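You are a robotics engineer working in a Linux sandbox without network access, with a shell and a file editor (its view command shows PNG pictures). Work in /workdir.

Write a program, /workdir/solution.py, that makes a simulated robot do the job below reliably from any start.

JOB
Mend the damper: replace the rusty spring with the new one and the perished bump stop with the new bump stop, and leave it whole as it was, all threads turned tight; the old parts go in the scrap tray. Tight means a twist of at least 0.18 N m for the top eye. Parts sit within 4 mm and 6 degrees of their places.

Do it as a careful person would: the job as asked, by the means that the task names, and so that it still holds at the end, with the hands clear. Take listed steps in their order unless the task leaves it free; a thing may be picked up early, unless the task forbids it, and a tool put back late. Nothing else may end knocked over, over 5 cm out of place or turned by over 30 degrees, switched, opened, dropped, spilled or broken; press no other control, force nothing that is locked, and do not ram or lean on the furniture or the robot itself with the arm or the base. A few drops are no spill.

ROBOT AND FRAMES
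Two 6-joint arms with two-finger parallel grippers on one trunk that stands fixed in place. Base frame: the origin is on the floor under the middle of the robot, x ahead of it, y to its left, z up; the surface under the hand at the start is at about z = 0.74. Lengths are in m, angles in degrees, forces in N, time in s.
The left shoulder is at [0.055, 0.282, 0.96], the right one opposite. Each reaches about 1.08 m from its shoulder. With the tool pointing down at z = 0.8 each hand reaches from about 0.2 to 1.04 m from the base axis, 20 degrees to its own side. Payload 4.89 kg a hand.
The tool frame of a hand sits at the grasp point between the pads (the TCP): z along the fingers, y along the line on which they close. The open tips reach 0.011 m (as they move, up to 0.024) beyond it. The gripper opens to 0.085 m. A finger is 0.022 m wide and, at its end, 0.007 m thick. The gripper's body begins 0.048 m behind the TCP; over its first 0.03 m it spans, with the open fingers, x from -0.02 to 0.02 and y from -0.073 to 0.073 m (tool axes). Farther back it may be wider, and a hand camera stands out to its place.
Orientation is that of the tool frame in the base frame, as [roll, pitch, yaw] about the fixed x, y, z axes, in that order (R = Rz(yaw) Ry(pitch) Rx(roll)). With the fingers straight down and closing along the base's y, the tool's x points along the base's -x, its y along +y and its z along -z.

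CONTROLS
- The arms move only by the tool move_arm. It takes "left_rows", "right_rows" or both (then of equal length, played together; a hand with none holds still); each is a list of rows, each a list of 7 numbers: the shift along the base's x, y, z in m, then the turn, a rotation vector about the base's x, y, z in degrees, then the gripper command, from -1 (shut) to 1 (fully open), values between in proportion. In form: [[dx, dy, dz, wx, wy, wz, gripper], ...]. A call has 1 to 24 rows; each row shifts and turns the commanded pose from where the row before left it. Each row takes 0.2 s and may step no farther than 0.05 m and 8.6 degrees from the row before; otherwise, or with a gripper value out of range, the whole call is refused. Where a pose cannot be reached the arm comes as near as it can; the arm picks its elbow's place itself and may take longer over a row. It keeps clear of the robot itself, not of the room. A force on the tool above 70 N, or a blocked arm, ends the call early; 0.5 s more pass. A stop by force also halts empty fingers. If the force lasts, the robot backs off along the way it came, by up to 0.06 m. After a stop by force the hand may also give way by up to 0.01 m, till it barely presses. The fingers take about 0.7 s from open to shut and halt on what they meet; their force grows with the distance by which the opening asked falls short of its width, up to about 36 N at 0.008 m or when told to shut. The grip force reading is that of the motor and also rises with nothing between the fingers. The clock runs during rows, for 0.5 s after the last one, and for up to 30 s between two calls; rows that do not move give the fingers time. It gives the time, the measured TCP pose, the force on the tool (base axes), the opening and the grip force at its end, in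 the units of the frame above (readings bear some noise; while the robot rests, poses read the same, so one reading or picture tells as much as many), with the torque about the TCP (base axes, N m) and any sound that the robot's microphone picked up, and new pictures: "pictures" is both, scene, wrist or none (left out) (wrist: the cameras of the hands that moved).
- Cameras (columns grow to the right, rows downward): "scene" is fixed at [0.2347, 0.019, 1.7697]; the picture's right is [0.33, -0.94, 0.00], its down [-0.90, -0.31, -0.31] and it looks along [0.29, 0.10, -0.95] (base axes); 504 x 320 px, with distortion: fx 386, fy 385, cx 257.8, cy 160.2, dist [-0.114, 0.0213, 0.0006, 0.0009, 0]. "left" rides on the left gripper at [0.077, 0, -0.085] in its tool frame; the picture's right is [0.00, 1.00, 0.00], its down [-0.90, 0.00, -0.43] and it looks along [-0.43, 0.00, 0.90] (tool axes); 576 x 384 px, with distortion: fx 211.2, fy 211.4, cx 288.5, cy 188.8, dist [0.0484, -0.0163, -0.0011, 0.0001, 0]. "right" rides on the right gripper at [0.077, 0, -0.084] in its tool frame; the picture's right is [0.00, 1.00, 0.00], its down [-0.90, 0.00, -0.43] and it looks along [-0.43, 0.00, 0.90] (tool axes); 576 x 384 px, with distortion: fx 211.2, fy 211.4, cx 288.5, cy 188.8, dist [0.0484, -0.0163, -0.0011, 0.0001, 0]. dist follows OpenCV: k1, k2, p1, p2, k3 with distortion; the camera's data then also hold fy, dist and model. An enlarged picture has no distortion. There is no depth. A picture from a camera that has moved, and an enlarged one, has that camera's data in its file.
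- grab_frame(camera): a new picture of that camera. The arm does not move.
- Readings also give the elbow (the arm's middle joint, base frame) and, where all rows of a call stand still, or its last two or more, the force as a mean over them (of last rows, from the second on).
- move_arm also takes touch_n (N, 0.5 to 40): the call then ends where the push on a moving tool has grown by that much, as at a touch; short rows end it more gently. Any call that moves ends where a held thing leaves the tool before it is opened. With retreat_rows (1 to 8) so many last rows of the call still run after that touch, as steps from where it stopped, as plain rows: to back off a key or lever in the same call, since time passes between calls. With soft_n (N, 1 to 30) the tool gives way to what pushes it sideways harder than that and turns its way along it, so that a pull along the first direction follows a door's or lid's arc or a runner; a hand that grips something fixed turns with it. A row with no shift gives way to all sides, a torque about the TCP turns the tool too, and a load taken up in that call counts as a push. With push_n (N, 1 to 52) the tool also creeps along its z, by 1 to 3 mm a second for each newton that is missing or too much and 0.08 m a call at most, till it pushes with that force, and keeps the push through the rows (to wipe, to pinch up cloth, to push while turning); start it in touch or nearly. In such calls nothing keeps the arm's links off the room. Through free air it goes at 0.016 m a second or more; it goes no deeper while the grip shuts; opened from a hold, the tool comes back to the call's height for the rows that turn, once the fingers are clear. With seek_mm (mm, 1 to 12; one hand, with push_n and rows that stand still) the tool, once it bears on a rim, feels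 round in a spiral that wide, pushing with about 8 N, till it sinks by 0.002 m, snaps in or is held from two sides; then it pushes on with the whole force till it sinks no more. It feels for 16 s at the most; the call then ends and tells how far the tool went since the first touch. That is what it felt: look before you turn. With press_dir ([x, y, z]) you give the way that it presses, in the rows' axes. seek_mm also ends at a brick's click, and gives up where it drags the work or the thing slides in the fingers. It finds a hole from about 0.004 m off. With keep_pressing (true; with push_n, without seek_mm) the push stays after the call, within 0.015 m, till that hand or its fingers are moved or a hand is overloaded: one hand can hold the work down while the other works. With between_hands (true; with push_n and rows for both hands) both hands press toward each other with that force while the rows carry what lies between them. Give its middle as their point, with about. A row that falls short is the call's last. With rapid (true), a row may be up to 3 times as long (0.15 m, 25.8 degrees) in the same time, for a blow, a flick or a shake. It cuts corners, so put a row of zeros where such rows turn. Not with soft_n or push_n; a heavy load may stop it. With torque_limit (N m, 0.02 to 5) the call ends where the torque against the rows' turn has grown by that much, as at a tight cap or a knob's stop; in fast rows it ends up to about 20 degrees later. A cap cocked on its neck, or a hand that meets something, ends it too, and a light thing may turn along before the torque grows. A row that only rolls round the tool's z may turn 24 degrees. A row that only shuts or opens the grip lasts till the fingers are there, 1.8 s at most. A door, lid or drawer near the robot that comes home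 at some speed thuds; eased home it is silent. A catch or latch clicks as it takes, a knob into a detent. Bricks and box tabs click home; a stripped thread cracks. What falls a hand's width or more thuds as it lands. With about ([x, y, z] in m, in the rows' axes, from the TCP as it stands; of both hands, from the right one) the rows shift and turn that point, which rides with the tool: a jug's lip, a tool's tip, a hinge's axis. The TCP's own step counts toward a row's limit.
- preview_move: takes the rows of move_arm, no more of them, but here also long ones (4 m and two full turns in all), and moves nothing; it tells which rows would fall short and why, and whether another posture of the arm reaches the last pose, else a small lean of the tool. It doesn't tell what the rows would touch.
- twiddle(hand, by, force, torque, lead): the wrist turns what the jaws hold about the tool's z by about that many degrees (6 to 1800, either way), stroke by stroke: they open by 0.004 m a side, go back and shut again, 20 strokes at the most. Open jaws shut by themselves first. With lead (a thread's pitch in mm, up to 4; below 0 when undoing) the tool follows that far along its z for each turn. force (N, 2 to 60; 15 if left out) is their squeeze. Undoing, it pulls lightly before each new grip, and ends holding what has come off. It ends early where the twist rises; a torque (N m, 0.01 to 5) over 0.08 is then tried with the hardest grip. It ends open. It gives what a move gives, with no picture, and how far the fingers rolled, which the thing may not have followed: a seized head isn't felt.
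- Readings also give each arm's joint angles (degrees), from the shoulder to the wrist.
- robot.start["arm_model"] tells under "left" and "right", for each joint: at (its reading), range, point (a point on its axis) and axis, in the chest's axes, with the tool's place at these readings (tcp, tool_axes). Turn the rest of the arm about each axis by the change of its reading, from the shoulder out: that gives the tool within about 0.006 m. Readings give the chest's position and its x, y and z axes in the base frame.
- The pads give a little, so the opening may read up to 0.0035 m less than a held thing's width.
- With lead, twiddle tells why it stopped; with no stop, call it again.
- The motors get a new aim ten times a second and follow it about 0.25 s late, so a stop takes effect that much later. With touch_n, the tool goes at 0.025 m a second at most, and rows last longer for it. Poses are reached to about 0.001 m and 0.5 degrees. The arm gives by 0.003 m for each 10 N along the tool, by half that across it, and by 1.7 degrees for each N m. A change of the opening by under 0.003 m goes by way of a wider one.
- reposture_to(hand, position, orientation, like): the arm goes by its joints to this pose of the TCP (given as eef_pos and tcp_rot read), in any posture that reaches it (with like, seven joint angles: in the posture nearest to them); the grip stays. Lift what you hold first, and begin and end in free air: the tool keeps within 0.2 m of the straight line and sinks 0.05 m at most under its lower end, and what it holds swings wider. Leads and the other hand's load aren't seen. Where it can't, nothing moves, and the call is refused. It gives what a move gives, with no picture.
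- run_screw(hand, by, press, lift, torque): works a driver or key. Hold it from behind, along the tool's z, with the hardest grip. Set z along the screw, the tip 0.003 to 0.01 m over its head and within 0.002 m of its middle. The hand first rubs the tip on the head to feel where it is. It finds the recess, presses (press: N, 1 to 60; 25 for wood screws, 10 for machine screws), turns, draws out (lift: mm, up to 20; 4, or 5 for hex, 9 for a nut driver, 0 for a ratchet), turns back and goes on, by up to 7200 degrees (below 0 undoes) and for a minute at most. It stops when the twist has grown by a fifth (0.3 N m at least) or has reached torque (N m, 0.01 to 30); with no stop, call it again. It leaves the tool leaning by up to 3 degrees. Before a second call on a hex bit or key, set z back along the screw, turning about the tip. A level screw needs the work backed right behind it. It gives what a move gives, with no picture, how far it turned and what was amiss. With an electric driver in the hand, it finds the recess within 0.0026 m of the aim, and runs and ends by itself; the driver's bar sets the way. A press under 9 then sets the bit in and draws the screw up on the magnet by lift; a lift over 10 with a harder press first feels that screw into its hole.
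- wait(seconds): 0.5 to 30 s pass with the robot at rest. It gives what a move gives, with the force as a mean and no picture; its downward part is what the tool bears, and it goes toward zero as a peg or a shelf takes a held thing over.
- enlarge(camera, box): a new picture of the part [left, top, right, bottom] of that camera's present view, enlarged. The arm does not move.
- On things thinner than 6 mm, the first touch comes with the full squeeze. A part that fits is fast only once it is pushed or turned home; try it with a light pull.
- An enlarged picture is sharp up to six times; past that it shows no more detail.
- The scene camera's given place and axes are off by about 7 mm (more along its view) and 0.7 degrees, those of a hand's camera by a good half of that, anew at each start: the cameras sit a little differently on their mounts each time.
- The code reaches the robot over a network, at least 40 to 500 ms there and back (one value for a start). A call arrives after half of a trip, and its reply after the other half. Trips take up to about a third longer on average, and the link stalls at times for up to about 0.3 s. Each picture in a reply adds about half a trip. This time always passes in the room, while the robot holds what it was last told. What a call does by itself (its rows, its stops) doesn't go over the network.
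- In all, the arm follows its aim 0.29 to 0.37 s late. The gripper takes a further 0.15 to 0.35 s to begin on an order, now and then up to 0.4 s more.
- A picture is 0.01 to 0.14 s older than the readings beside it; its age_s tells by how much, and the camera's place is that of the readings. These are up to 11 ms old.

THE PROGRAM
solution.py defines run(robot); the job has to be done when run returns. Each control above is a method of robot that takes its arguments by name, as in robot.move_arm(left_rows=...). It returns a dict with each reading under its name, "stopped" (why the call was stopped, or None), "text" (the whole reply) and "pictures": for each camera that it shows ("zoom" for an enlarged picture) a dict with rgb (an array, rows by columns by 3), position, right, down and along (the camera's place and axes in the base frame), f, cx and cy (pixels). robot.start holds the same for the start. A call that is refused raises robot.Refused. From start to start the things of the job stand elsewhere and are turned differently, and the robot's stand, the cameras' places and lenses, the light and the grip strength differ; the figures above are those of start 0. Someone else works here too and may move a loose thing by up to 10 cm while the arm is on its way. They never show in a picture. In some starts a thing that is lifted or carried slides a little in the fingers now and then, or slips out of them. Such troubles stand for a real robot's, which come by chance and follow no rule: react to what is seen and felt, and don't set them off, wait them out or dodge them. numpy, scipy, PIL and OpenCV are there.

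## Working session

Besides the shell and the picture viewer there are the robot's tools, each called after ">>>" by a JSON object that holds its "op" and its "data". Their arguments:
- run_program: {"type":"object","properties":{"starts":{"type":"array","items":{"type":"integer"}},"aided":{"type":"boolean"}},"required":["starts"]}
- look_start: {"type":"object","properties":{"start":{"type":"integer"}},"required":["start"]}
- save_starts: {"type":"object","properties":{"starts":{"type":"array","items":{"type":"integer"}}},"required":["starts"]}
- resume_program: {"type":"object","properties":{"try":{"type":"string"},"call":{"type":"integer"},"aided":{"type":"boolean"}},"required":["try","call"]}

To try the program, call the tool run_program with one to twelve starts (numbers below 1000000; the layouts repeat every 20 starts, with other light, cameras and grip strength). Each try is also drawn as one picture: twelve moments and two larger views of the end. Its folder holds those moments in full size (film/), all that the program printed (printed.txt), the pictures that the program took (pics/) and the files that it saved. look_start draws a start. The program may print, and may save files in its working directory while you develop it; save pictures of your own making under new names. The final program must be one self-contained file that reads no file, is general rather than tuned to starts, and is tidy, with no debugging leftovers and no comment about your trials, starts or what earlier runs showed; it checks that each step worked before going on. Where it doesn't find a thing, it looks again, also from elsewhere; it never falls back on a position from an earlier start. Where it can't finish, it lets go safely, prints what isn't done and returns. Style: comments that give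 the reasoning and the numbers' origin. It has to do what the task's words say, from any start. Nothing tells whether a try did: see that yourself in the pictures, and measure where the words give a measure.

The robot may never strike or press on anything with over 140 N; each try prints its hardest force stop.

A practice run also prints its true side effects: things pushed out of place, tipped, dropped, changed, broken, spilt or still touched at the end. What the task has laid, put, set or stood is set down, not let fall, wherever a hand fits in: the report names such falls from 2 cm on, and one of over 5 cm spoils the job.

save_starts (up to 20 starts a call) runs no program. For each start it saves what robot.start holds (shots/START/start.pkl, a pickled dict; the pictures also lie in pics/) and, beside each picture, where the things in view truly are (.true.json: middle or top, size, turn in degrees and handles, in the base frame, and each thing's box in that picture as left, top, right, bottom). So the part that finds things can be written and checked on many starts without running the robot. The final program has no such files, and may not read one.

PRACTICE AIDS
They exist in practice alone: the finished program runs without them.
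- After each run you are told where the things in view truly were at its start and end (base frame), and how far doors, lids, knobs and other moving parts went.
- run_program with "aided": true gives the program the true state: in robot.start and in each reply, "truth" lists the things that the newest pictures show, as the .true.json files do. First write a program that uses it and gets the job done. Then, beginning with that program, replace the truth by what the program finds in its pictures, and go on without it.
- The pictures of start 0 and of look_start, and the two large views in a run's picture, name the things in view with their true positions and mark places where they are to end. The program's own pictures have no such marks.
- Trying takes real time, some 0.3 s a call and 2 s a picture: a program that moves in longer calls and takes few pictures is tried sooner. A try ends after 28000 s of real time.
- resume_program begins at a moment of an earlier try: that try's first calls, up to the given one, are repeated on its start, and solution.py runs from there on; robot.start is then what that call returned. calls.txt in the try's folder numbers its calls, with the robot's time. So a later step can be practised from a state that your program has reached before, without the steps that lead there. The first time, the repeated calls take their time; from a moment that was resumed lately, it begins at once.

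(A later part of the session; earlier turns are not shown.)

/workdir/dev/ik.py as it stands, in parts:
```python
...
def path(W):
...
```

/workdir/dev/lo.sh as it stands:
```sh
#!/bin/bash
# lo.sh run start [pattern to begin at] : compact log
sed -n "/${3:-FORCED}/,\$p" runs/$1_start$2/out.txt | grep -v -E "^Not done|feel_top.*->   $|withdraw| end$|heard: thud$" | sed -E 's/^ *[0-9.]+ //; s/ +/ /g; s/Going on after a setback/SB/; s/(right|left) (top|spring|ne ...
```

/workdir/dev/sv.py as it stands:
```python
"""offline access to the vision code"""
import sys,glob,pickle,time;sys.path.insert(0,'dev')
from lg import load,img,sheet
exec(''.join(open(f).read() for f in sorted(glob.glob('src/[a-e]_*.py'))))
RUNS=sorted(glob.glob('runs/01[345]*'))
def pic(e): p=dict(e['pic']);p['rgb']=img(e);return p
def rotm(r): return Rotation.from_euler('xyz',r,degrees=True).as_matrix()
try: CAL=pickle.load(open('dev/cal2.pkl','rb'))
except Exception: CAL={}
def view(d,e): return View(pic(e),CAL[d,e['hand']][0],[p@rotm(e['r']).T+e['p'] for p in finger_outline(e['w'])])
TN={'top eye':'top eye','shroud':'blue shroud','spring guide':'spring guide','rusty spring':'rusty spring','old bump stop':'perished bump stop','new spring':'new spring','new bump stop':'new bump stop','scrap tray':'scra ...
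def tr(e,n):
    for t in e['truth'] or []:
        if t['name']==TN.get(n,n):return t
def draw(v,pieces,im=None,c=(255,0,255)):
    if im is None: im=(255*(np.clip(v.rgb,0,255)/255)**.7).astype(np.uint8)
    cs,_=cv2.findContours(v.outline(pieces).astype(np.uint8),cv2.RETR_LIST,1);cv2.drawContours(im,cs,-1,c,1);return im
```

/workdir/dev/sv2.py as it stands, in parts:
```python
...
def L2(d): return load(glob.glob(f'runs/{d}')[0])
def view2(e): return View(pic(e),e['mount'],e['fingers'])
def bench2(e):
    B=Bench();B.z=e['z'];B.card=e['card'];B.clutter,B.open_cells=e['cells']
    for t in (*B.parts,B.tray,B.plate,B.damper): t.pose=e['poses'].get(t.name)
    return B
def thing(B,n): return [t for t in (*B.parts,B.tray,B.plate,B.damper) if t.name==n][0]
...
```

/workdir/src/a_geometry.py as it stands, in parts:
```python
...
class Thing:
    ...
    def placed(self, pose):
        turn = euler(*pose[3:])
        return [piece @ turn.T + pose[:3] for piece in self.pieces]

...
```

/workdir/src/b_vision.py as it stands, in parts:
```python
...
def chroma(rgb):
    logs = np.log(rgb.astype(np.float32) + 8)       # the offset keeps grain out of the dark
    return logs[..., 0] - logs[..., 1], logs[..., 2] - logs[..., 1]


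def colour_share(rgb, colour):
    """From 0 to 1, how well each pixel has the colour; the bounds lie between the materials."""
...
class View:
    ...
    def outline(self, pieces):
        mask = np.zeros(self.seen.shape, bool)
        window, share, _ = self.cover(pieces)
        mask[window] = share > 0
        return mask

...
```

```bash
cd /workdir; sed -n 1,270p src/e_job.py
```

```text
# --------------------------------------------------------------------------------------------
# The job
# --------------------------------------------------------------------------------------------

LEAD = 0.00125      # of the eye's thread
TURNS = 4           # from the first bite of that thread to snug
TRIES = 16          # for one part; righting one that has fallen takes up to five
BEYOND = 0.007      # a move that is to end in a touch aims this much farther; the arm can fall 3 mm short


class Job:
    def __init__(self, robot):
        self.bench = Bench()
        self.eye, self.shroud, self.guide, self.old_spring, self.old_stop, self.spring, self.stop = self.bench.parts
        self.right, self.left = Hand(robot, "right", self.bench), Hand(robot, "left", self.bench)
        self.eye_yaw = None     # as it was found

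    def steps(self):
        """The right arm does not reach the whole tray, so the left one does the scrapping."""
        right, left = self.right, self.left
        steps = [("find the damper and the parts", self.survey)]
        steps += [(f"take off the {part.name}", partial(self.move, right, part, self.park))
                  for part in (self.eye, self.shroud, self.guide)]
        steps += [(f"lay the {part.name} in the tray", partial(self.move, left, part, self.scrap))
                  for part in (self.old_spring, self.old_stop)]
        steps += [(f"fit the {part.name}", partial(self.move, right, part, self.fit))
                  for part in (self.stop, self.spring, self.guide, self.shroud)]
        return steps + [("screw the top eye tight", partial(self.move, right, self.eye, self.screw_on)),
                        ("check the tray", self.check_tray)]

    def other(self, hand):
        return self.left if hand is self.right else self.right

    # ---- The survey ----

    def survey(self):
        bench, right = self.bench, self.right
        self.left.rest()
        self.find_damper()
        for hand in (self.left, right):
            self.other(hand).rest()
            views, points = hand.calibrate(bench.under(bench.damper.pose))
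            self.measure_axis(hand)
        self.eye_yaw = self.eye.pose[3]
        excess = self.feel_top(right, self.eye, 0.02)
        if excess is None:
            raise Trouble("the top eye is not where the pictures show it")
        bench.z += excess
        self.place_stack(right.axis, self.eye_yaw)
        bench.fit_card(points)
        for thing in (bench.tray, self.spring, self.stop):
            thing.pose = next(iter(bench.candidates(thing, views, bench.damper.pose, 0.45, SEEN)), None)
            if thing.pose is None:
                self.find(right, thing)
        bench.map_clutter(views)

    def place_stack(self, axis, yaw):
        """The base plate's long side runs along the eye's flats."""
        bench = self.bench
        for fixture in (bench.plate, bench.damper):
            fixture.pose = fixture.resting(axis, bench.z, yaw)
        for part in (self.eye, self.shroud, self.guide, self.old_spring, self.old_stop):
            part.pose = bench.seated(part, yaw)

    def find_damper(self):
        """The shroud is the only blue thing at its height; the card's pictures fit one view at most."""
        floor, views = self.bench.z + self.shroud.seat, []
        for x in (0.5, 0.62, 0.38):
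            for y in (-0.12, 0.08):
                self.right.go(np.array([x, y, 1.12]), 0)
                views.append(self.right.look())
            evidence = Evidence(self.shroud, views)
            for pose, _ in evidence.search(list(evidence.blobs(floor + self.shroud.height / 2)), lambda _: floor):
                if sum(Evidence(self.shroud, [view]).quality(pose) > SEEN for view in views) > 1:
                    return self.place_stack(pose, 0.0)
        raise Trouble("the damper is not to be seen")

    def sight_eye(self, hand, yaw):
        """The pose of the eye on the rod, seen from straight above; the camera is 77 mm behind the TCP."""
        eye = self.eye
        hand.travel(hand.above(eye.pose[:3] + 0.077 * heading(yaw), hand.cruise), yaw)
        evidence = Evidence(eye, [hand.look_closely(eye)])
        pose, quality = evidence.search([eye.pose], lambda _: eye.pose[2] - eye.height / 2)[0]
        if quality < SEEN:
            raise Trouble("the top eye is not to be seen")
        return pose

    def measure_axis(self, hand):
        """Two looks from opposite sides cancel what error the camera's mount has left. Each arm
        measures for itself, since their readings differ by about 1 mm."""
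        self.eye.pose = first = self.sight_eye(hand, -90 * hand.mirror)
        second = self.sight_eye(hand, 90 * hand.mirror)
        hand.axis = (first + second)[:2] / 2
        self.place_stack(hand.axis, first[3] + wrap(second[3] - first[3], 180) / 2)

    # ---- Finding a part again ----

    def viewer(self, hand, place):
        """The hand that is to look at a place, with the other one out of its way."""
        if not hand.load and not hand.serves(place) and self.other(hand).serves(place):
            hand = self.other(hand)
        self.other(hand).rest()
        return hand

    def confirm(self, hand, thing):
        hand = self.viewer(hand, thing.pose)
        return self.bench.verify(thing, [hand.look_closely(thing) for _ in hand.vantage_points(thing.pose)])

    def search(self, hand, thing, places):
        """Look closely where a loose thing should be, then round the places. True once it is found."""
        bench, before = self.bench, thing.pose
        if before is not None and self.confirm(hand, thing):
            return True
        for place in map(bench.under, places):
            thing.pose = None
            viewer = self.viewer(hand, place)
            views = [viewer.look_at(place, 0.19) for _ in viewer.vantage_points(place)]
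            bench.refresh(views, place)
            # A small thing is a blur in these views, so even a poor fit earns a close look.
            for pose in bench.candidates(thing, views, place, 0.25, FAINT)[:3]:
                thing.pose = pose
                if self.confirm(hand, thing):
                    return True
        thing.pose = before
        return False

    def find(self, hand, thing, near=None):
        """Search the whole bench, beginning where the thing was last."""
        near = next(place for place in (near, thing.pose, hand.place) if place is not None)
        grid = [self.bench.damper.pose[:2] + [x, y] for x in (0.04, -0.22) for y in np.linspace(-0.54, 0.54, 5)]
        if not self.search(hand, thing, [near] + sorted(grid, key=partial(apart, near))):
            raise Trouble(f"the {thing.name} is not to be found")

    def approach(self, hand, part, grips):
        """Choose among the grips and go over that one, making sure that all round it is as it was."""
        grip = self.bench.choose(hand, part, grips)
        hand.opening = 0 if hand.load else grip.opening
        self.other(hand).rest()
        hand.travel(grip.place, grip.yaw, grip.tilt)
        for thing in self.bench.doubtful([hand.look()], grip.place, but=part):
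            before = thing.pose
            if self.search(hand, thing, [before]) and apart(before, thing.pose) > 0.008:
                raise Setback(f"the {thing.name} has been moved")
            self.other(hand).rest()
            hand.travel(grip.place, grip.yaw, grip.tilt)
        return grip

    def feel_top(self, hand, part, depth):
        """By how much the fingertips find the top of a part on the rod higher than it should be.
        None if they find nothing down to `depth` below that."""
        opening = 0 if part is self.eye else max(0.012, part.width - 0.014)     # astride the rod
        z = self.bench.z + part.seat + part.height + fingertip(opening)
        if apart(hand.place, hand.axis) > 0.004 or abs(hand.tilt) > 3:
            hand.travel(hand.axis, hand.yaw)
        hand.to_height(max(hand.place[2], z + SLIDE))
        hand.jaws(opening)
        hand.settle(np.r_[hand.axis, hand.place[2]], hand.yaw)
        excess = hand.place[2] - z if hand.feel_to(z - depth) else None
        hand.to_height(hand.place[2] + 0.02)
        return excess

    def feel_on_rod(self, hand, part):
        """Set a part's pose by feel if it is on the rod. True if it is down on its seat."""
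        excess = self.feel_top(hand, part, BEYOND)
        # The guide's top is only 2.4 mm under the shroud's.
        if excess is None or excess < (-0.0015 if part is self.shroud else -0.004):
            part.pose, part.up = None, np.zeros(3)
            return False
        part.pose, part.up = self.bench.seated(part, hand.yaw) + [0, 0, excess, 0, 0, 0], UP * (excess < 0.002)
        return excess < 0.002

    def feel_way_up(self, hand, part):
        """Tell by touch which end of a standing part is up."""
        place = part.pose[:3] + UP * (part.height / 2 + fingertip(part.probe))
        grip = self.approach(hand, part, [Grip(place, yaw, 0, part.probe, 2e-5 * abs(yaw)) for yaw in hand.yaws()])
        self.lower(hand, grip, place[2] + 0.01)
        part.up = UP if hand.feel_to(place[2] - 0.005, 2) else -UP
        self.find(hand, part)

    # ---- Taking ----

    def move(self, hand, part, deliver, alone=False):
        """Take a part from wherever it is and deliver it; after a setback, go on from where it is then."""
        setback, moved = None, []
        for _ in range(TRIES):
            try:
                if setback:
                    self.back_off(hand, part)
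                    if isinstance(setback, NoRoom):
                        self.make_room(hand, part, moved)
                    setback = None
                if not hand.load and part.pose is None and self.recover(hand, part) and deliver == self.fit:
                    return
                if not hand.load and not (deliver == self.screw_on and self.bench.on_rod(part)):
                    self.take(hand, part)
                if hand.load and not hand.load.grip.plain and deliver != self.park:
                    self.park(hand, part)
                elif deliver(hand, part):
                    return
            except Setback as error:
                if isinstance(error, NoRoom) and (alone or hand.load):
                    raise
                print(f"Going on after a setback: {error}.")
                setback = error
        raise Trouble(f"the {part.name} could not be put in its place")

    def back_off(self, hand, part):
        """Raise the hand; what is caught on the rod stays there."""
        if hand.load and hand.place[2] < hand.cruise - 0.01 and not hand.lift(hand.cruise):
            hand.load = None
        if not hand.load:
            hand.jaws(hand.opening or max(hand.width, part.width) + 0.012)
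            hand.lift(max(hand.place[2], hand.cruise))

    def recover(self, hand, part):
        """Find a lost part: it may have fallen on the rod, or bounced far. True if it is on its seat."""
        place = hand.place
        self.other(hand).rest()
        seated = self.feel_on_rod(hand, part)
        if part.pose is None:
            self.find(hand, part, place)
        elif part is self.eye:
            part.pose[3] = self.sight_eye(hand, 0)[3]
        return seated

    def make_room(self, hand, part, moved):
        """Let the other hand fetch a part, move away one that crowds it, or else drag it.
        `moved` holds the parts that have been moved for its sake already."""
        bench, other = self.bench, self.other(hand)
        crowding = sorted((thing for thing in bench.loose() if thing not in (part, bench.tray)
                           and apart(thing.pose, part.pose) < 0.06 + (thing.height + part.height) / 2),
                          key=lambda thing: apart(thing.pose, part.pose))
        for thing, helper in [(part, other), *itertools.product(crowding, (hand, other))]:
            try:
                if thing not in moved:
                    self.move(helper, thing, self.park, alone=True)
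                    return moved.append(thing)
            except NoRoom:
                if helper.load:
                    raise Trouble(f"there is no room to set the {thing.name} down")
        self.drag(self.viewer(hand, part.pose), part)

    def drag(self, hand, part):
        """Draw a part into the open with the shut fingertips on its top. One that rolls goes half
        as far as they do, and so stays under their 22 mm."""
        self.find(hand, part)
        yaw, skin = self.bench.way_out(part), part.skin_at(part.pose)
        top = skin[skin[:, 2] > skin[:, 2].max() - 0.001].mean(axis=0)
        place = top + UP * fingertip(0) - 0.008 * heading(yaw)
        self.bench.failed.clear()
        grip = self.approach(hand, part, [
            Grip(place, turned, tilt, 0, 4e-4 * abs(tilt) + 1e-4 * abs(wrap(turned - yaw, 180)))
            for turned in hand.yaws(yaw, 30) for tilt in (0, -20, 20)])
        self.lower(hand, grip, place[2] + 0.035)     # it may lean on the tray's rim
        if hand.feel_to(place[2] - BEYOND, 2):
            hand.play([np.r_[0.004 * heading(yaw), 0, 0, 0]] * 8, push_n=3)
        hand.to_height(hand.place[2] + 0.02, 0.005)

    def grasp(self, hand, part):
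        """Shut the fingers on a part, and return the grip."""
        on_rod = self.bench.on_rod(part)
        grip = self.reach_to_rod(hand, part) if on_rod else self.reach_to_bench(hand, part)
        hand.jaws(0)
        # The pads give by up to 3.5 mm.
        exact = grip.plain and not part.pose[4]
        least, most = (part.width - 0.005, part.width + 0.003) if exact else (0.012, grip.opening - 0.005)
        if not least < hand.width < most:
            self.bench.failed.append(grip)
            hand.opening = grip.opening
            part.pose, part.up = None if on_rod else part.pose, np.zeros(3)
```

```bash
cd /workdir; sed -n 271,530p src/e_job.py; cat dev/harness.py
```

```text
            raise Setback(f"the fingers closed to {1000 * hand.width:.0f} mm on the {part.name}")
        return grip

    def take(self, hand, part):
        """Grip a part and lift it clear of the rod or of its neighbours."""
        on_rod = self.bench.on_rod(part)
        grip = self.grasp(hand, part)
        grip.plain &= part.probe is None or part.up.any()
        load = Load(part, grip)
        if on_rod and part is self.eye:
            self.unscrew(hand)
        part.pose, hand.load = None, load
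        if not hand.lift(self.bench.z + ROD_TOP + load.length if on_rod else hand.place[2] + 0.04):
            raise Setback(f"the {part.name} is stuck")

    def reach_to_rod(self, hand, part):
        self.other(hand).rest()
        part.pose[:2] = hand.axis
        foot = part.pose[:3] - UP * part.height / 2
        if part is self.old_spring:
            # From the robot's side, so that a quarter turn lays it flat. 83 mm above its foot, the
            # hand passes over the new spring on the bench.
            grips = [Grip(foot + 0.083 * UP - 0.012 * aim(yaw, -65)[:, 2], yaw, -65, part.width + 0.02, down_tilt=25)
                     for yaw in (-165, -150, -135, -120)]
        else:
            yaws = [wrap(part.pose[3] + 10, 180) - 10] if part.keyed else hand.yaws()
            grips = [Grip(foot + part.hold * UP, yaw, 0, part.width + 0.02, down_yaw=90 * hand.mirror)
                     for yaw in sorted(yaws, key=lambda yaw: abs(yaw - hand.yaw))]
        grip = next((grip for grip in grips if hand.can_reach(grip)), None)
        if grip is None:
            raise Trouble(f"the {part.name} is out of reach")
        hand.opening = grip.opening
        hand.travel(grip.place, grip.yaw, grip.tilt)
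        self.lower(hand, grip)
        return grip

    def reach_to_bench(self, hand, part):
        """Bring the open fingers round a loose part, which may be moved away at any moment."""
        self.find(hand, part)
        grip = self.approach(hand, part, hand.grips_on(part))
        for z in (part.skin_at(part.pose)[:, 2].max() + 0.06, None):
            self.lower(hand, grip, z)
            if not self.bench.in_place(part, [hand.look_closely(part)]):
                self.bench.failed.append(grip)
                raise Setback(f"the {part.name} is no longer where it was")
        return grip

    def lower(self, hand, grip, z=None):
        """Straight down to a grip, or to the height z over it: fast while above all that is loose."""
        place = np.r_[grip.place[:2], grip.place[2] if z is None else z]
        hanging = hand.load.length + SLIDE if hand.load else fingertip(0)
        safe = max(self.bench.z + self.spring.height + 0.01 + hanging, grip.place[2] + 0.06, place[2])
        if hand.place[2] > safe + 0.02:
            hand.to_height(safe)
        hand.settle(np.r_[place[:2], hand.place[2]], grip.yaw, grip.tilt)
        if hand.feel_to(place[2]) and hand.place[2] > place[2] + 0.002:
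            self.bench.failed.append(grip)
            raise Setback(f"the {hand.side} hand met something {1000 * (hand.place[2] - grip.place[2]):.0f} mm early")
        if z is None:
            hand.settle(place, grip.yaw, grip.tilt)

    # ---- Putting down ----

    def set_down(self, hand, part, grips):
        """Lower the load till it bears, let go, and see how it has come to rest."""
        grip = self.approach(hand, part, grips)
        self.lower(hand, grip, grip.place[2] + SLIDE)
        if not hand.feel_to(grip.place[2] - 0.012, 2):
            self.bench.failed.append(grip)
            raise Setback(f"the {part.name} found nothing to rest on")
        part.pose = np.r_[grip.place + grip.axes @ hand.load.middle, 0, 0, 0]
        part.up = grip.axes @ hand.load.up
        hand.jaws(grip.opening)
        hand.to_height(hand.place[2] + 0.05, 0.01)
        self.find(hand, part)

    def park(self, hand, part):
        """Put the load on a free spot that the hand which needs it next can reach."""
        load = hand.load
        spots = self.bench.free_spots(load, [self.left if part.worn else self.right, hand])
        self.set_down(hand, part, [
            load.release(spot, self.bench.z, yaw, 0.002 * rank + 4e-5 * abs(wrap(yaw - load.grip.down_yaw)))
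            for rank, spot in enumerate(spots) for yaw in hand.yaws()])
        if part.probe is not None and part.pose[4] % 180 == 0 and not part.up.any():
            self.feel_way_up(hand, part)
        return True

    def scrap(self, hand, part):
        """Lay the load in the tray: the spring toward the near end, which leaves the far one free."""
        bench, tray = self.bench, self.bench.tray
        along = wrap(tray.pose[3], 180)
        if part is self.old_spring:
            spots, yaws = [(-0.025, 0), (-0.01, 0), (0.01, 0)], hand.yaws(along, 180)
        else:
            spots = itertools.product((0.07, 0.08, -0.075, 0.035, -0.035, 0), (0, -0.02, 0.02))
            yaws = hand.yaws(along, 90)
        self.set_down(hand, part, [
            hand.load.release(tray.pose[:3] + euler(along) @ [x, y, 0], bench.z + TRAY_FLOOR, yaw,
                              1e-4 * rank + 2e-5 * abs(yaw))
            for rank, (x, y) in enumerate(spots) for yaw in yaws])
        return bench.in_tray(part)

    def check_tray(self):
        self.find(self.left, self.bench.tray)
        for part in (self.old_spring, self.old_stop):
            self.find(self.left, part)
            if not self.bench.in_tray(part):
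                self.move(self.left, part, self.scrap)

    def thread_on(self, hand, part, yaw, seeks=3):
        """Lower the load on to the rod, feeling round for its hole where it bears too early.
        Returns by how much it has stayed short of its seat."""
        seat = hand.load.release(hand.axis, self.bench.z + part.seat, yaw).place
        start = seat + UP * (ROD_TOP - part.seat + SLIDE)
        hand.travel(start, yaw)
        hand.settle(start, yaw)
        hand.feel_to(seat[2] - BEYOND)
        for _ in range(seeks):
            if hand.place[2] > seat[2] + 0.0015:
                hand.seek()
                hand.feel_to(seat[2] - BEYOND)
        return hand.place[2] - seat[2]

    def fit(self, hand, part):
        """Put the load on the rod, and feel that its top is as high as it should be."""
        # On the rod's tip a part is short by all of the rod above its seat; less is a slide in the fingers.
        if self.thread_on(hand, part, 90) > 0.55 * (ROD_TOP - part.seat):
            hand.load.grip.plain, hand.load.up = False, np.zeros(3)
            raise Setback(f"the {part.name} did not go on the rod")
        part.pose = self.bench.seated(part)
        hand.jaws(part.width + 0.016)
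        return self.feel_on_rod(hand, part)

    # ---- The eye's thread ----

    def regrip_eye(self, hand, yaw):
        """Let go of the eye, turn the hand back to `yaw` and take it again."""
        place = np.r_[hand.axis, self.eye.pose[2] - self.eye.height / 2 + self.eye.hold]
        hand.jaws(0.045)                # clears the ring's corners
        hand.roll(yaw - hand.yaw)
        hand.go(place, yaw)
        hand.settle(place, yaw)
        hand.jaws(0)
        if abs(hand.width - self.eye.width) > 0.004:
            self.eye.pose, hand.opening = None, 0.045
            raise Setback("the fingers missed the top eye's flats")

    def follow_eye(self, hand, yaw):
        """Note the turn that the hand has given the eye since it stood at `yaw`."""
        self.eye.pose[2] = max(self.eye.pose[2] + LEAD * (hand.yaw - yaw) / 360, self.bench.seated(self.eye)[2])
        self.eye.pose[3] = hand.yaw

    def comes_off(self, hand):
        """A pull of 5 mm: about 15 N on an eye that its thread holds, which gives by 1 mm at most."""
        z = hand.place[2]
        hand.play([np.r_[UP * 0.005, 0, 0, 0]])
        if hand.place[2] > z + 0.002:
            return True
        hand.play([np.r_[UP * -0.005, 0, 0, 0]])
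        return False

    def unscrew(self, hand):
        """Half turns, since the eye can be held only by its flats."""
        for stroke in range(4 * TURNS):
            yaw = hand.yaw
            if stroke == 0:
                hand.roll(24, step=4)   # slowly while it is tight
            hand.roll(90 - hand.yaw, LEAD * (90 - yaw) / 360)
            self.follow_eye(hand, yaw)
            if self.comes_off(hand):
                return
            self.regrip_eye(hand, -90)
        raise Trouble("the top eye does not come off")

    def start_thread(self, hand, eye, yaw):
        """Set the eye on the rod and give it half a turn. It mostly finds the rod by itself; feeling
        round with an eye that is on already would only strain the thread."""
        for seeks in (0, 1):
            self.thread_on(hand, eye, yaw, seeks)
            self.turn_in(hand, yaw - 180)
            if not self.comes_off(hand):
                hand.load = None
                eye.pose = self.bench.seated(eye, hand.yaw) + [0, 0, (TURNS - 0.5) * LEAD, 0, 0, 0]
                return
        hand.load.grip.plain = False
        raise Setback("the top eye's thread did not bite")

    def screw_on(self, hand, eye):
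        # The thread bites at any angle. It is snug (0.1 N m) after whole turns and as tight as it
        # was (0.36 N m) 24 degrees later, so from this yaw the eye ends facing as it did.
        start = np.clip(114 + wrap(self.eye_yaw + 24 - 114, 180), 105, 160)
        if hand.load:
            self.start_thread(hand, eye, start)
        else:
            self.grasp(hand, eye)
        snug = False
        for _ in range(4 * TURNS):
            if snug and self.tighten(hand):
                break
            if hand.yaw < start - 170:
                self.regrip_eye(hand, hand.yaw + 180)
            yaw = hand.yaw
            snug = self.turn_in(hand, start - 180)
            self.follow_eye(hand, yaw)
        else:
            raise Trouble("the top eye does not get tight")
        hand.jaws(0.045)
        return self.feel_on_rod(hand, eye)

    def turn_in(self, hand, yaw):
        """One stroke under a light push. True if the eye has come snug."""
        return hand.roll(yaw - hand.yaw, step=15.5, push_n=4, torque_limit=0.1) or hand.twist > 0.1

    def tighten(self, hand):
        """Turn on in small steps, to well over the 0.18 N m asked and short of the 0.85 N m at which
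        the flats force the fingers open."""
        while hand.yaw > hand.least_yaw:
            hand.roll(-2.5)
            facing = wrap(hand.yaw - self.eye_yaw, 180) < 1.5
            if hand.twist > (0.3 if facing else 0.55):
                return True
        return False

    # ---- The end ----

    def withdraw(self):
        """Set down what is still held and take both hands away."""
        for hand in (self.right, self.left):
            try:
                if hand.load:
                    hand.travel(self.bench.free_spots(hand.load, [hand])[0], hand.yaw)
                    hand.feel_to(self.bench.z)
                hand.jaws(min(hand.width + 0.02, 0.085))
                hand.rest()
            except Trouble as trouble:
                print(f"While drawing back: {trouble}.")


def run(robot):
    job = Job(robot)
    steps = job.steps()
    try:
        while steps:
            steps[0][1]()
            steps.pop(0)
        print("The damper is mended and the old parts are in the tray.")
    except (Trouble, robot.Refused) as trouble:
        print(f"Stopped: {trouble}.")
        print("Not done: " + "; ".join(name for name, _ in steps) + ".")
    job.withdraw()


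# ======================= dev harness (not part of the final program) =======================
import sys,pickle,time,traceback
TN={'top eye':'top eye','shroud':'blue shroud','spring guide':'spring guide','rusty spring':'rusty spring','old bump stop':'perished bump stop','new spring':'new spring','new bump stop':'new bump stop','scrap tray':'scrap tray'}
TRUTH={};LOG=[];NOW=[0.0,0];STACK=[]
np.set_printoptions(precision=1,suppress=True,linewidth=200)
def say(*a): print(f'{NOW[0]:6.1f} #{NOW[1]:<4d}'+' '*len(STACK),*a)
class Proxy:
    def __init__(s,r): s._r=r;s.start=r.start;s.Refused=r.Refused;s.eat(r.start)
    def eat(s,rep):
        if 't' in rep: NOW[0]=rep['t']
        for t in rep.get('truth') or []:
            if 'centre' in t and t['name'] in TN.values():
                o=TRUTH.get(t['name']);held=[TN[h.load.part.name] for h in HANDS if h.load]
                if o and t['name'] not in held and not o.get('held') and np.linalg.norm(np.subtract(o['centre'],t['centre']))>0.006: say('MOVED',t['name'],o['centre'],t['centre'],'tilt',t['tilt'])
                TRUTH[t['name']]=dict(t,held=t['name'] in held)
    def __getattr__(s,n):
        f=getattr(s._r,n)
        def g(**k):
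            rep=f(**k);NOW[1]+=1;s.eat(rep);s.rep=rep
            if n=='move_arm':
                t=' | '.join(l for l in rep['text'].split('\n') if not l.startswith(('left_','right_','chest','t:','right joints','left joints')))
                t=t if not t.startswith('stops so far') or '|' in t else ''
                if t and 'as was asked' not in t and 'torque grew' not in t: say('>>',t[:230])
            return rep
        return g
HANDS=[]
def err(thing):
    t=TRUTH.get(TN.get(thing.name))
    if thing.pose is None: return 'none'
    if not t: return str(thing.pose)
    s=f"err {(thing.pose[:3]-t['centre'])*1e3} rest {thing.pose[4:]} tilt {t['tilt']}"
    if thing.keyed: s+=f" yaw {wrap(thing.pose[3]-t['yaw']-(90 if 'tray' in thing.name else 0),180):.1f}"
    return s
def fmt(x):
    if isinstance(x,Thing): return x.name
    if isinstance(x,Hand): return x.side
    if isinstance(x,Grip): return f'G({x.place*1e3} y{x.yaw:.0f} t{x.tilt:.0f} o{x.opening*1e3:.0f} d{x.down_tilt:.0f} p{int(x.plain)})'
    if isinstance(x,(float,np.floating)): return f'{x:.4f}'
    if isinstance(x,(bool,np.bool_,int,str)): return str(x)
    return ''
def hook(cls,name,pre=False,post=None):
    f=getattr(cls,name)
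    def g(self,*a,**k):
        label=name+' '+' '.join(filter(None,map(fmt,a)))
        if pre: say('>',label)
        STACK.append(name);t0=time.process_time()
        try: r=f(self,*a,**k)
        finally: STACK.pop()
        x=post(self,r,*a) if post else ''
        if x is not None: say(label,'->',fmt(r),x,f'cpu {time.process_time()-t0:.1f}' if time.process_time()-t0>3 else '')
        return r
    setattr(cls,name,g)
hook(Job,'feel_way_up',post=lambda s,r,h,t:err(t)+f' up {t.up}')
hook(Job,'drag',True,post=lambda s,r,h,t:err(t))
for n in('move','survey','make_room','check_tray','withdraw'): hook(Job,n,True,lambda *a:None)
hook(Job,'find_damper',post=lambda s,r:err(s.shroud))
hook(Job,'measure_axis',post=lambda s,r,h:err(s.eye))
hook(Job,'search',post=lambda s,r,h,t,*a:err(t)+' q '+QUAL[0])
hook(Job,'confirm',post=lambda s,r,h,t:None if r else err(t)+' q '+QUAL[0])
hook(Job,'feel_top')
hook(Job,'thread_on',post=lambda s,r,h,*a:f'xy {(h.place[:2]-h.axis)*1e3}')
hook(Job,'recover')
hook(Job,'take',post=lambda s,r,h,t:f'w {h.width}')
hook(Job,'tighten',post=lambda s,r,h:f'yaw {h.yaw:.1f} T {h.twist}')
hook(Job,'turn_in',post=lambda s,r,h,y:f'yaw {h.yaw:.1f} T {h.twist} z {h.place[2]}' if r else None)
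hook(Bench,'choose')
hook(Bench,'candidates',post=lambda s,r,t,*a:str([np.r_[p[:2]*1e3,p[3:]].round().tolist() for p in r[:4]])+' true '+str(TRUTH.get(TN[t.name],{}).get('centre')))
hook(Bench,'doubtful',post=lambda s,r,*a:'; '.join(t.name+' '+err(t) for t in r) or None)
QUAL=[0];_poses=Bench.poses
def poses(s,e,p):
    r=_poses(s,e,p);QUAL[0]=' '.join(f'{q:.2f}@{int(x[4])}' for x,q in r[:3]);return r
Bench.poses=poses
hook(Bench,'in_place',post=lambda s,r,t,v:None if r or 'doubtful' in STACK else err(t))
_vinit=View.__init__
def vinit(v,p,mount,fingers=()):
    q=dict(p);q['rgb']=cv2.imencode('.png',p['rgb'])[1];B=JOB[0].bench;s=min(HANDS,key=lambda h:np.linalg.norm(h.place-p['position']))
    LOG.append(dict(tag='/'.join(STACK),call=NOW[1],hand=s.side,pic=q,truth=s.robot.rep.get('truth'),mount=mount,fingers=[f.astype(np.float32) for f in fingers],p=s.place,axes=s.axes,w=s.width,
        poses={t.name:t.pose.copy() for t in B.known()},card=B.card,z=B.z,cells=(B.clutter,B.open_cells)))
    _vinit(v,p,mount,fingers)
View.__init__=vinit
JOB=[];_init=Job.__init__
def init(s,r): _init(s,r);JOB[:]=[s];HANDS[:]=[s.right,s.left]
Job.__init__=init
_run=run
def run(robot):
    out=sys.stdout;sys.stdout=open('out.txt','w',buffering=1)
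    try: _run(Proxy(robot))
    except Exception: traceback.print_exc(file=sys.stdout)
    finally:
        pickle.dump(LOG,open('log.pkl','wb'));say('end');sys.stdout=out
        print(''.join(l.replace('Going on after a setback: ','') for l in open('out.txt') if l[:1].isalpha())[-260:])
```

```bash
cd /workdir; ls runs | tail -20; dev/lo.sh 031 114 | sed -n '1,200p' | grep -n "" | sed -n '1,130p'
```

```text
024_start111
024_start115
024_start117
025_start103
026_start103
027_start106
028_start106
029_start103
030_start100
030_start102
030_start107
030_start110
030_start118
030_start119
031_start105
031_start107
031_start112
031_start114
031_start116
031_start119
1:#114 FORCED DROP top eye from [-0.4 0.3] to [ 48.2 -132.8] row 1 of 4 D [554.5 35.3]
2:SB: the top eye was dropped.
3:#127 candidates top eye -> [[482, -173, 25, 94, 90]] true [0.483, -0.173, 0.75] 
4:#131 search right top eye -> True err [-0.8 -0.3 0.3] rest [94. 90.] tilt 94 yaw 89.8 q 0.70@94 0.64@86 0.64@86 
5:#131 recover right top eye -> False 
6:#135 search right top eye -> True err [-0.7 -0.4 0.3] rest [94. 90.] tilt 94 yaw 90.0 q 0.69@94 0.64@86 0.63@86 
7:#136 choose right top eye -> G([ 497.6 -166.5 766.5] y24 t-45 o49 d45 p0) 
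8:#148 take right top eye -> w 0.0268 
9:#149 choose right top eye -> G([ 428.3 -149.7 778.3] y0 t45 o45 d0 p1) 
10:#165 search right top eye -> True err [-0.9 -0.9 -0.2] rest [0. 0.] tilt 0 yaw -2.7 q 0.74@0 0.67@0 0.48@94 
11:#169 search right top eye -> True err [-0.9 -0.9 -0.2] rest [0. 0.] tilt 0 yaw -1.4 q 0.74@0 0.67@0 0.49@94 
12:#170 choose right top eye -> G([ 442.1 -149.9 769.8] y-91 t0 o45 d0 p1) 
13:#182 take right top eye -> w 0.0176 
14:#183 choose right top eye -> G([ 564.5 -104.7 769.8] y90 t0 o41 d0 p1) 
15:#198 search right top eye -> True err [-0.4 -0.4 -0.2] rest [0. 0.] tilt 0 yaw 1.0 q 0.81@0 0.72@0 0.52@94 
16:#198 > move right shroud
17:#207 take right shroud -> w 0.0429 
18:#209 FORCED DROP shroud from [ 0.6 -0.1] to [ 3.1 -149.9] row 0 of 4 D [554.5 35.3]
19:SB: the shroud was dropped.
20:#217 feel_top right shroud 0.0070 -> -0.0023 
21:#221 candidates shroud -> [[559, -164, 0, 0, 0]] true [0.558, -0.162, 0.779] 
22:#225 search right shroud -> True err [ 0.2 -1.2 -0.4] rest [0. 0.] tilt 180 q 0.81@0 0.79@180 0.32@90 
23:#225 recover right shroud -> False 
24:#229 search right shroud -> True err [ 0.4 -1.1 -0.4] rest [0. 0.] tilt 180 q 0.80@0 0.79@180 0.32@90 
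25:#230 choose right shroud -> G([ 558.4 -163.1 795.8] y45 t0 o66 d0 p1) 
26:#240 take right shroud -> w 0.0439 
27:#241 choose right shroud -> G([ 399.5 -109.7 795.8] y90 t0 o62 d0 p1) 
28:#254 search right shroud -> True err [-0.4 -0.6 -0.4] rest [180. 0.] tilt 180 q 0.58@180 0.57@0 0.35@90 
29:#255 choose right shroud -> G([ 398.6 -109.6 841.2] y0 t0 o0 d0 p1) 
30:#264 search right shroud -> True err [-0.3 -0.5 -0.4] rest [180. 0.] tilt 180 q 0.57@180 0.35@90 0.35@90 
31:#264 feel_way_up right shroud -> err [-0.3 -0.5 -0.4] rest [180. 0.] tilt 180 up [ 0. 0. -1.] 
32:#268 search right shroud -> True err [-0.5 -0.1 -0.4] rest [180. 0.] tilt 180 q 0.57@180 0.35@90 0.35@90 
33:#269 choose right shroud -> G([ 394.2 -104.8 773.5] y-45 t30 o66 d-60 p0) 
34:#275 in_place shroud -> False err [-0.5 -0.1 -0.4] rest [180. 0.] tilt 180 
35:SB: the shroud is no longer where it was.
36:#282 search right shroud -> True err [-0.7 -0.5 -0.4] rest [180. 0.] tilt 180 q 0.57@180 0.35@90 0.35@90 
37:#283 choose right shroud -> G([ 394. -113.7 773.5] y45 t30 o66 d-60 p0) 
38:#292 in_place shroud -> False err [-0.7 -0.5 -0.4] rest [180. 0.] tilt 180 
39:SB: the shroud is no longer where it was.
40:#300 search right shroud -> True err [-0.5 -0.3 -0.4] rest [180. 0.] tilt 180 q 0.57@180 0.35@90 0.35@90 
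41:#301 choose right shroud -> G([ 397. -103.5 773.5] y-75 t30 o66 d-60 p0) 
42:#307 in_place shroud -> False err [-0.5 -0.3 -0.4] rest [180. 0.] tilt 180 
43:SB: the shroud is no longer where it was.
44:#314 search right shroud -> True err [-0.1 -0.4 -0.4] rest [180. 0.] tilt 180 q 0.58@180 0.35@90 0.35@90 
45:#315 choose right shroud -> G([ 393.1 -111. 773.5] y15 t30 o66 d-60 p0) 
46:#324 in_place shroud -> False err [-0.1 -0.4 -0.4] rest [180. 0.] tilt 180 
47:SB: the shroud is no longer where it was.
48:#332 search right shroud -> True err [-0.1 -0.5 -0.4] rest [180. 0.] tilt 180 q 0.57@180 0.35@90 0.35@90 
49:SB: the right hand has no room for the shroud.
50:#334 > make_room right shroud
51:#334 > move left shroud True
52:#339 search left shroud -> True err [-0.2 -1.5 -0.4] rest [180. 0.] tilt 180 q 0.56@180 0.35@90 0.35@90 
53:#340 > drag right shroud
54:#344 search right shroud -> True err [-0.4 -0.8 -0.4] rest [180. 0.] tilt 180 q 0.58@180 0.35@90 0.35@90 
55:#345 choose right shroud -> G([ 405.5 -105.6 838.1] y30 t0 o0 d0 p1) 
56:#352 drag right shroud -> err [-0.4 -0.8 -0.4] rest [180. 0.] tilt 180 
57:#356 search right shroud -> True err [-0.7 -0.5 -0.4] rest [180. 0.] tilt 180 q 0.58@180 0.35@90 0.35@90 
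58:#357 choose right shroud -> G([ 394.1 -105.3 773.5] y-45 t30 o66 d-60 p0) 
59:#362 in_place shroud -> False err [-0.7 -0.5 -0.4] rest [180. 0.] tilt 180 
60:SB: the shroud is no longer where it was.
61:#369 search right shroud -> True err [-0.6 -0.2 -0.4] rest [180. 0.] tilt 180 q 0.58@180 0.35@90 0.35@90 
62:#370 choose right shroud -> G([ 394.2 -113.5 773.5] y45 t30 o66 d-60 p0) 
63:#380 in_place shroud -> False err [-0.6 -0.2 -0.4] rest [180. 0.] tilt 180 
64:SB: the shroud is no longer where it was.
65:#388 search right shroud -> True err [-0.4 -0.3 -0.4] rest [180. 0.] tilt 180 q 0.57@180 0.35@90 0.35@90 
66:#389 choose right shroud -> G([ 397. -103.5 773.5] y-75 t30 o66 d-60 p0) 
67:#394 in_place shroud -> False err [-0.4 -0.3 -0.4] rest [180. 0.] tilt 180 
68:SB: the shroud is no longer where it was.
69:#401 search right shroud -> True err [-0.1 -0.9 -0.4] rest [180. 0.] tilt 180 q 0.57@180 0.35@90 0.35@90 
70:#402 choose right shroud -> G([ 397.4 -115.7 773.5] y75 t30 o66 d-60 p0) 
71:#411 in_place shroud -> False err [-0.1 -0.9 -0.4] rest [180. 0.] tilt 180 
72:SB: the shroud is no longer where it was.
73:#419 search right shroud -> True err [-0.1 -0.7 -0.4] rest [180. 0.] tilt 180 q 0.58@180 0.35@90 0.35@90 
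74:SB: the right hand has no room for the shroud.
75:#421 > make_room right shroud
76:#421 > move left shroud True
77:#426 search left shroud -> True err [ 0.4 -1.4 -0.4] rest [180. 0.] tilt 180 q 0.56@180 0.35@90 0.35@90 
78:#427 > drag right shroud
79:#431 search right shroud -> True err [-0.1 -0.6 -0.4] rest [180. 0.] tilt 180 q 0.58@180 0.35@90 0.35@90 
80:#432 choose right shroud -> G([ 405.8 -105.4 838.1] y30 t0 o0 d0 p1) 
81:#441 drag right shroud -> err [-0.1 -0.6 -0.4] rest [180. 0.] tilt 180 
82:#445 search right shroud -> True err [-0.2 -0.3 -0.4] rest [180. 0.] tilt 180 q 0.58@180 0.35@90 0.35@90 
83:#446 choose right shroud -> G([ 394.5 -105. 773.5] y-45 t30 o66 d-60 p0) 
84:#454 in_place shroud -> False err [-0.2 -0.3 -0.4] rest [180. 0.] tilt 180 
85:SB: the shroud is no longer where it was.
86:Stopped: dev: too many takes.
```

```bash
cd /workdir; cat dev/sv2.py; python dev/sv2.py 031_start114 264 276 blue
```

```text
"""offline access to logs of the harness"""
from sv import *
def L2(d): return load(glob.glob(f'runs/{d}')[0])
def view2(e): return View(pic(e),e['mount'],e['fingers'])
def bench2(e):
    B=Bench();B.z=e['z'];B.card=e['card'];B.clutter,B.open_cells=e['cells']
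    for t in (*B.parts,B.tray,B.plate,B.damper): t.pose=e['poses'].get(t.name)
    return B
def thing(B,n): return [t for t in (*B.parts,B.tray,B.plate,B.damper) if t.name==n][0]
def bright(v): return (255*(np.clip(v.rgb,0,255)/255)**.7).astype(np.uint8)
if __name__=='__main__':
    # sv2.py run from to [colour] : the pictures of those calls with known outlines
    L=L2(sys.argv[1]);ims=[];lab=[]
    for e in L:
        if int(sys.argv[2])<=e['call']<=int(sys.argv[3]):
            v=view2(e);B=bench2(e);im=bright(v)
            for t in B.known(): draw(v,t.placed(t.pose),im)
            ims.append(im);lab.append(f"{e['call']} {e['tag'][-40:]}")
            if len(sys.argv)>4: ims.append((255*colour_share(v.rgb,sys.argv[4])*v.seen).astype(np.uint8));lab.append('')
    sheet(ims,'pics/v.png',2 if len(ims)<5 else 3,1 if len(ims)<10 else .7,labels=lab)
```

View /workdir/pics/v.png

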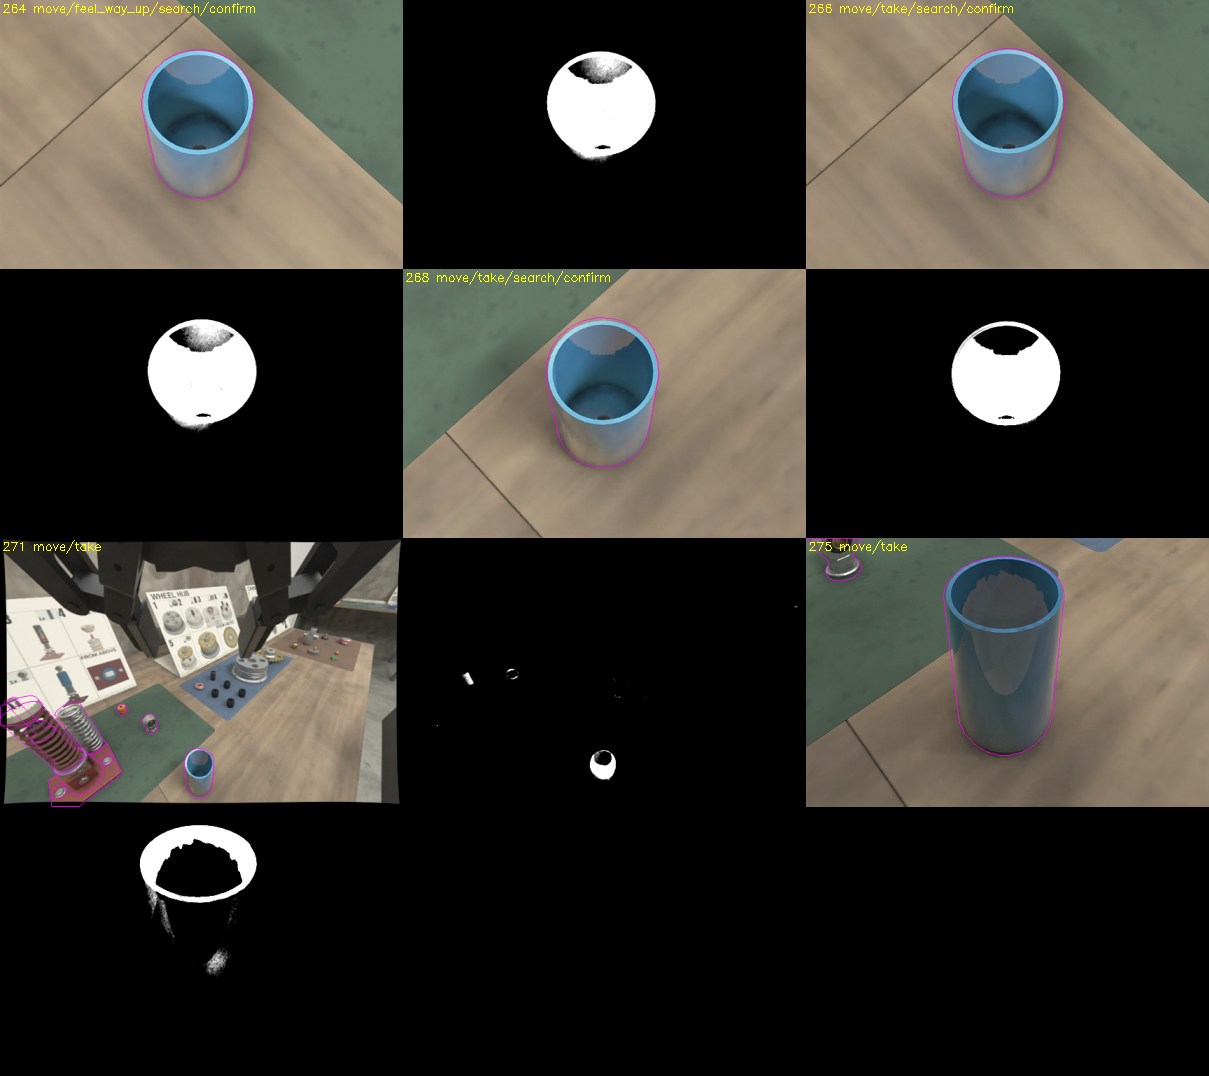

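```bash
cd /workdir; dev/lo.sh 031 116 "FORCED DROP shroud" | head -40; cat > /tmp/c1.py <<'E'
import sys;sys.path.insert(0,'dev')
from sv2 import *
for run,calls in (('031_start114',(264,268,275,292,307)),):
    L=L2(run)
    for e in L:
        if e['call'] in calls:
            v=view2(e);B=bench2(e);t=thing(B,'shroud')
            m=ndimage.binary_erosion(v.outline(t.placed(t.pose)),iterations=5)
            r,b=chroma(v.rgb);s=colour_share(v.rgb,'blue')
            o=~ndimage.binary_dilation(m,iterations=15)
            print(e['call'],'miss',(m&(s<.5)).sum()/m.sum(),'red',np.percentile(r[m&(s<.5)],[5,25,50,75,95]).round(2),'blue',np.percentile(b[m&(s<.5)],[5,25,50,75,95]).round(2),'out',np.percentile(r[o],[5,50,95]).round(2),np.percentile(b[o],[5,50,95,99]).round(2))
E
python /tmp/c1.py
```

```text
#280 FORCED DROP shroud from [-1.2 0.5] to [-33.3 -88.9] row 0 of 3 D [554.5 35.1]
SB: the shroud was dropped.
#290 feel_top right shroud 0.0070 -> -0.0021 
#294 doubtful -> top eye err [ 5. 11.4 -0.2] rest [0. 0.] tilt 0 yaw 8.4 
#294 candidates top eye -> [[498, -116, 83, 0, 0]] true [0.498, -0.116, 0.761] 
#294 candidates shroud -> [[472, -79, 0, 180, 0]] true [0.472, -0.078, 0.779] 
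#298 search right shroud -> True err [-1.5 1.1 -0.4] rest [0. 0.] tilt 180 q 0.67@0 0.66@180 0.43@90 
#298 recover right shroud -> False 
#302 search right shroud -> True err [-1.1 0.9 -0.4] rest [0. 0.] tilt 180 q 0.67@0 0.65@180 0.42@90 
#303 choose right shroud -> G([470.9 -77.1 795.8] y105 t0 o66 d0 p1) 
#321 take right shroud -> w 0.0439 
#322 choose right shroud -> G([364.5 -24.9 795.8] y90 t0 o62 d0 p1) 
#337 search right shroud -> True err [-0.6 -1.2 -0.4] rest [180. 0.] tilt 180 q 0.55@180 0.52@0 0.34@90 
#338 choose right shroud -> G([363.4 -24.2 841.2] y0 t0 o0 d0 p1) 
#350 search right shroud -> True err [-0.8 -1. -0.4] rest [180. 0.] tilt 180 q 0.55@180 0.34@90 0.34@90 
#350 feel_way_up right shroud -> err [-0.8 -1. -0.4] rest [180. 0.] tilt 180 up [ 0. 0. -1.] 
#354 search right shroud -> True err [-0.8 -1.3 -0.4] rest [180. 0.] tilt 180 q 0.55@180 0.34@90 0.34@90 
#355 choose right shroud -> G([358.9 -20.1 773.5] y-45 t30 o66 d-60 p0) 
#362 in_place shroud -> False err [-0.8 -1.3 -0.4] rest [180. 0.] tilt 180 
SB: the shroud is no longer where it was.
#369 search right shroud -> True err [-0.5 -1.2 -0.4] rest [180. 0.] tilt 180 q 0.55@180 0.34@90 0.34@90 
#370 choose right shroud -> G([359.3 -28.5 773.5] y45 t30 o66 d-60 p0) 
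#382 in_place shroud -> False err [-0.5 -1.2 -0.4] rest [180. 0.] tilt 180 
SB: the shroud is no longer where it was.
#390 search right shroud -> True err [-0.7 -1.1 -0.4] rest [180. 0.] tilt 180 q 0.55@180 0.34@90 0.34@90 
#391 choose right shroud -> G([357.5 -22.6 773.5] y-15 t30 o66 d-60 p0) 
#399 in_place shroud -> False err [-0.7 -1.1 -0.4] rest [180. 0.] tilt 180 
SB: the shroud is no longer where it was.
#406 search right shroud -> True err [-0.5 -1.5 -0.4] rest [180. 0.] tilt 180 q 0.55@180 0.34@90 0.34@90 
#407 choose right shroud -> G([357.7 -26.1 773.5] y15 t30 o66 d-60 p0) 
#421 in_place shroud -> False err [-0.5 -1.5 -0.4] rest [180. 0.] tilt 180 
SB: the shroud is no longer where it was.
#429 search right shroud -> True err [-0.4 -1.4 -0.4] rest [180. 0.] tilt 180 q 0.55@180 0.34@90 0.34@90 
SB: the right hand has no room for the shroud.
#431 > make_room right shroud
#431 > move left shroud True
#436 search left shroud -> True err [-0.1 -2.4 -0.4] rest [180. 0.] tilt 180 q 0.57@180 0.34@90 0.34@90 
#437 > drag right shroud
#441 search right shroud -> True err [-0.4 -1.3 -0.4] rest [180. 0.] tilt 180 q 0.54@180 0.33@90 0.33@90 
#442 choose right shroud -> G([369.3 -18.4 838.1] y45 t0 o0 d0 p1) 
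264 miss 0.3186228736145508 red [-0.3  -0.2  -0.06  0.02  0.11] blue [-0.15 -0.01  0.07  0.17  0.24] out [-0.24  0.16  0.18] [-0.25 -0.22 -0.19 -0.18]
268 miss 0.38521353746978243 red [-0.26 -0.14 -0.02  0.07  0.13] blue [-0.22 -0.12  0.03  0.12  0.22] out [-0.24  0.15  0.17] [-0.25 -0.21 -0.18 -0.17]
275 miss 0.8122139509236284 red [-0.29 -0.17 -0.12 -0.07  0.01] blue [-0.08 -0.01  0.03  0.07  0.12] out [-0.23  0.15  0.18] [-0.25 -0.21 -0.16 -0.08]
292 miss 0.8303367620121178 red [-0.55 -0.24 -0.15 -0.1   0.14] blue [-0.2  -0.04 -0.02  0.03  0.07] out [-0.22  0.13  0.19] [-0.27 -0.2  -0.05 -0.  ]
307 miss 0.8003720465335814 red [-0.28 -0.16 -0.11 -0.07  0.01] blue [-0.08 -0.02  0.03  0.09  0.14] out [-0.25  0.15  0.17] [-0.24 -0.21 -0.18 -0.16]
```

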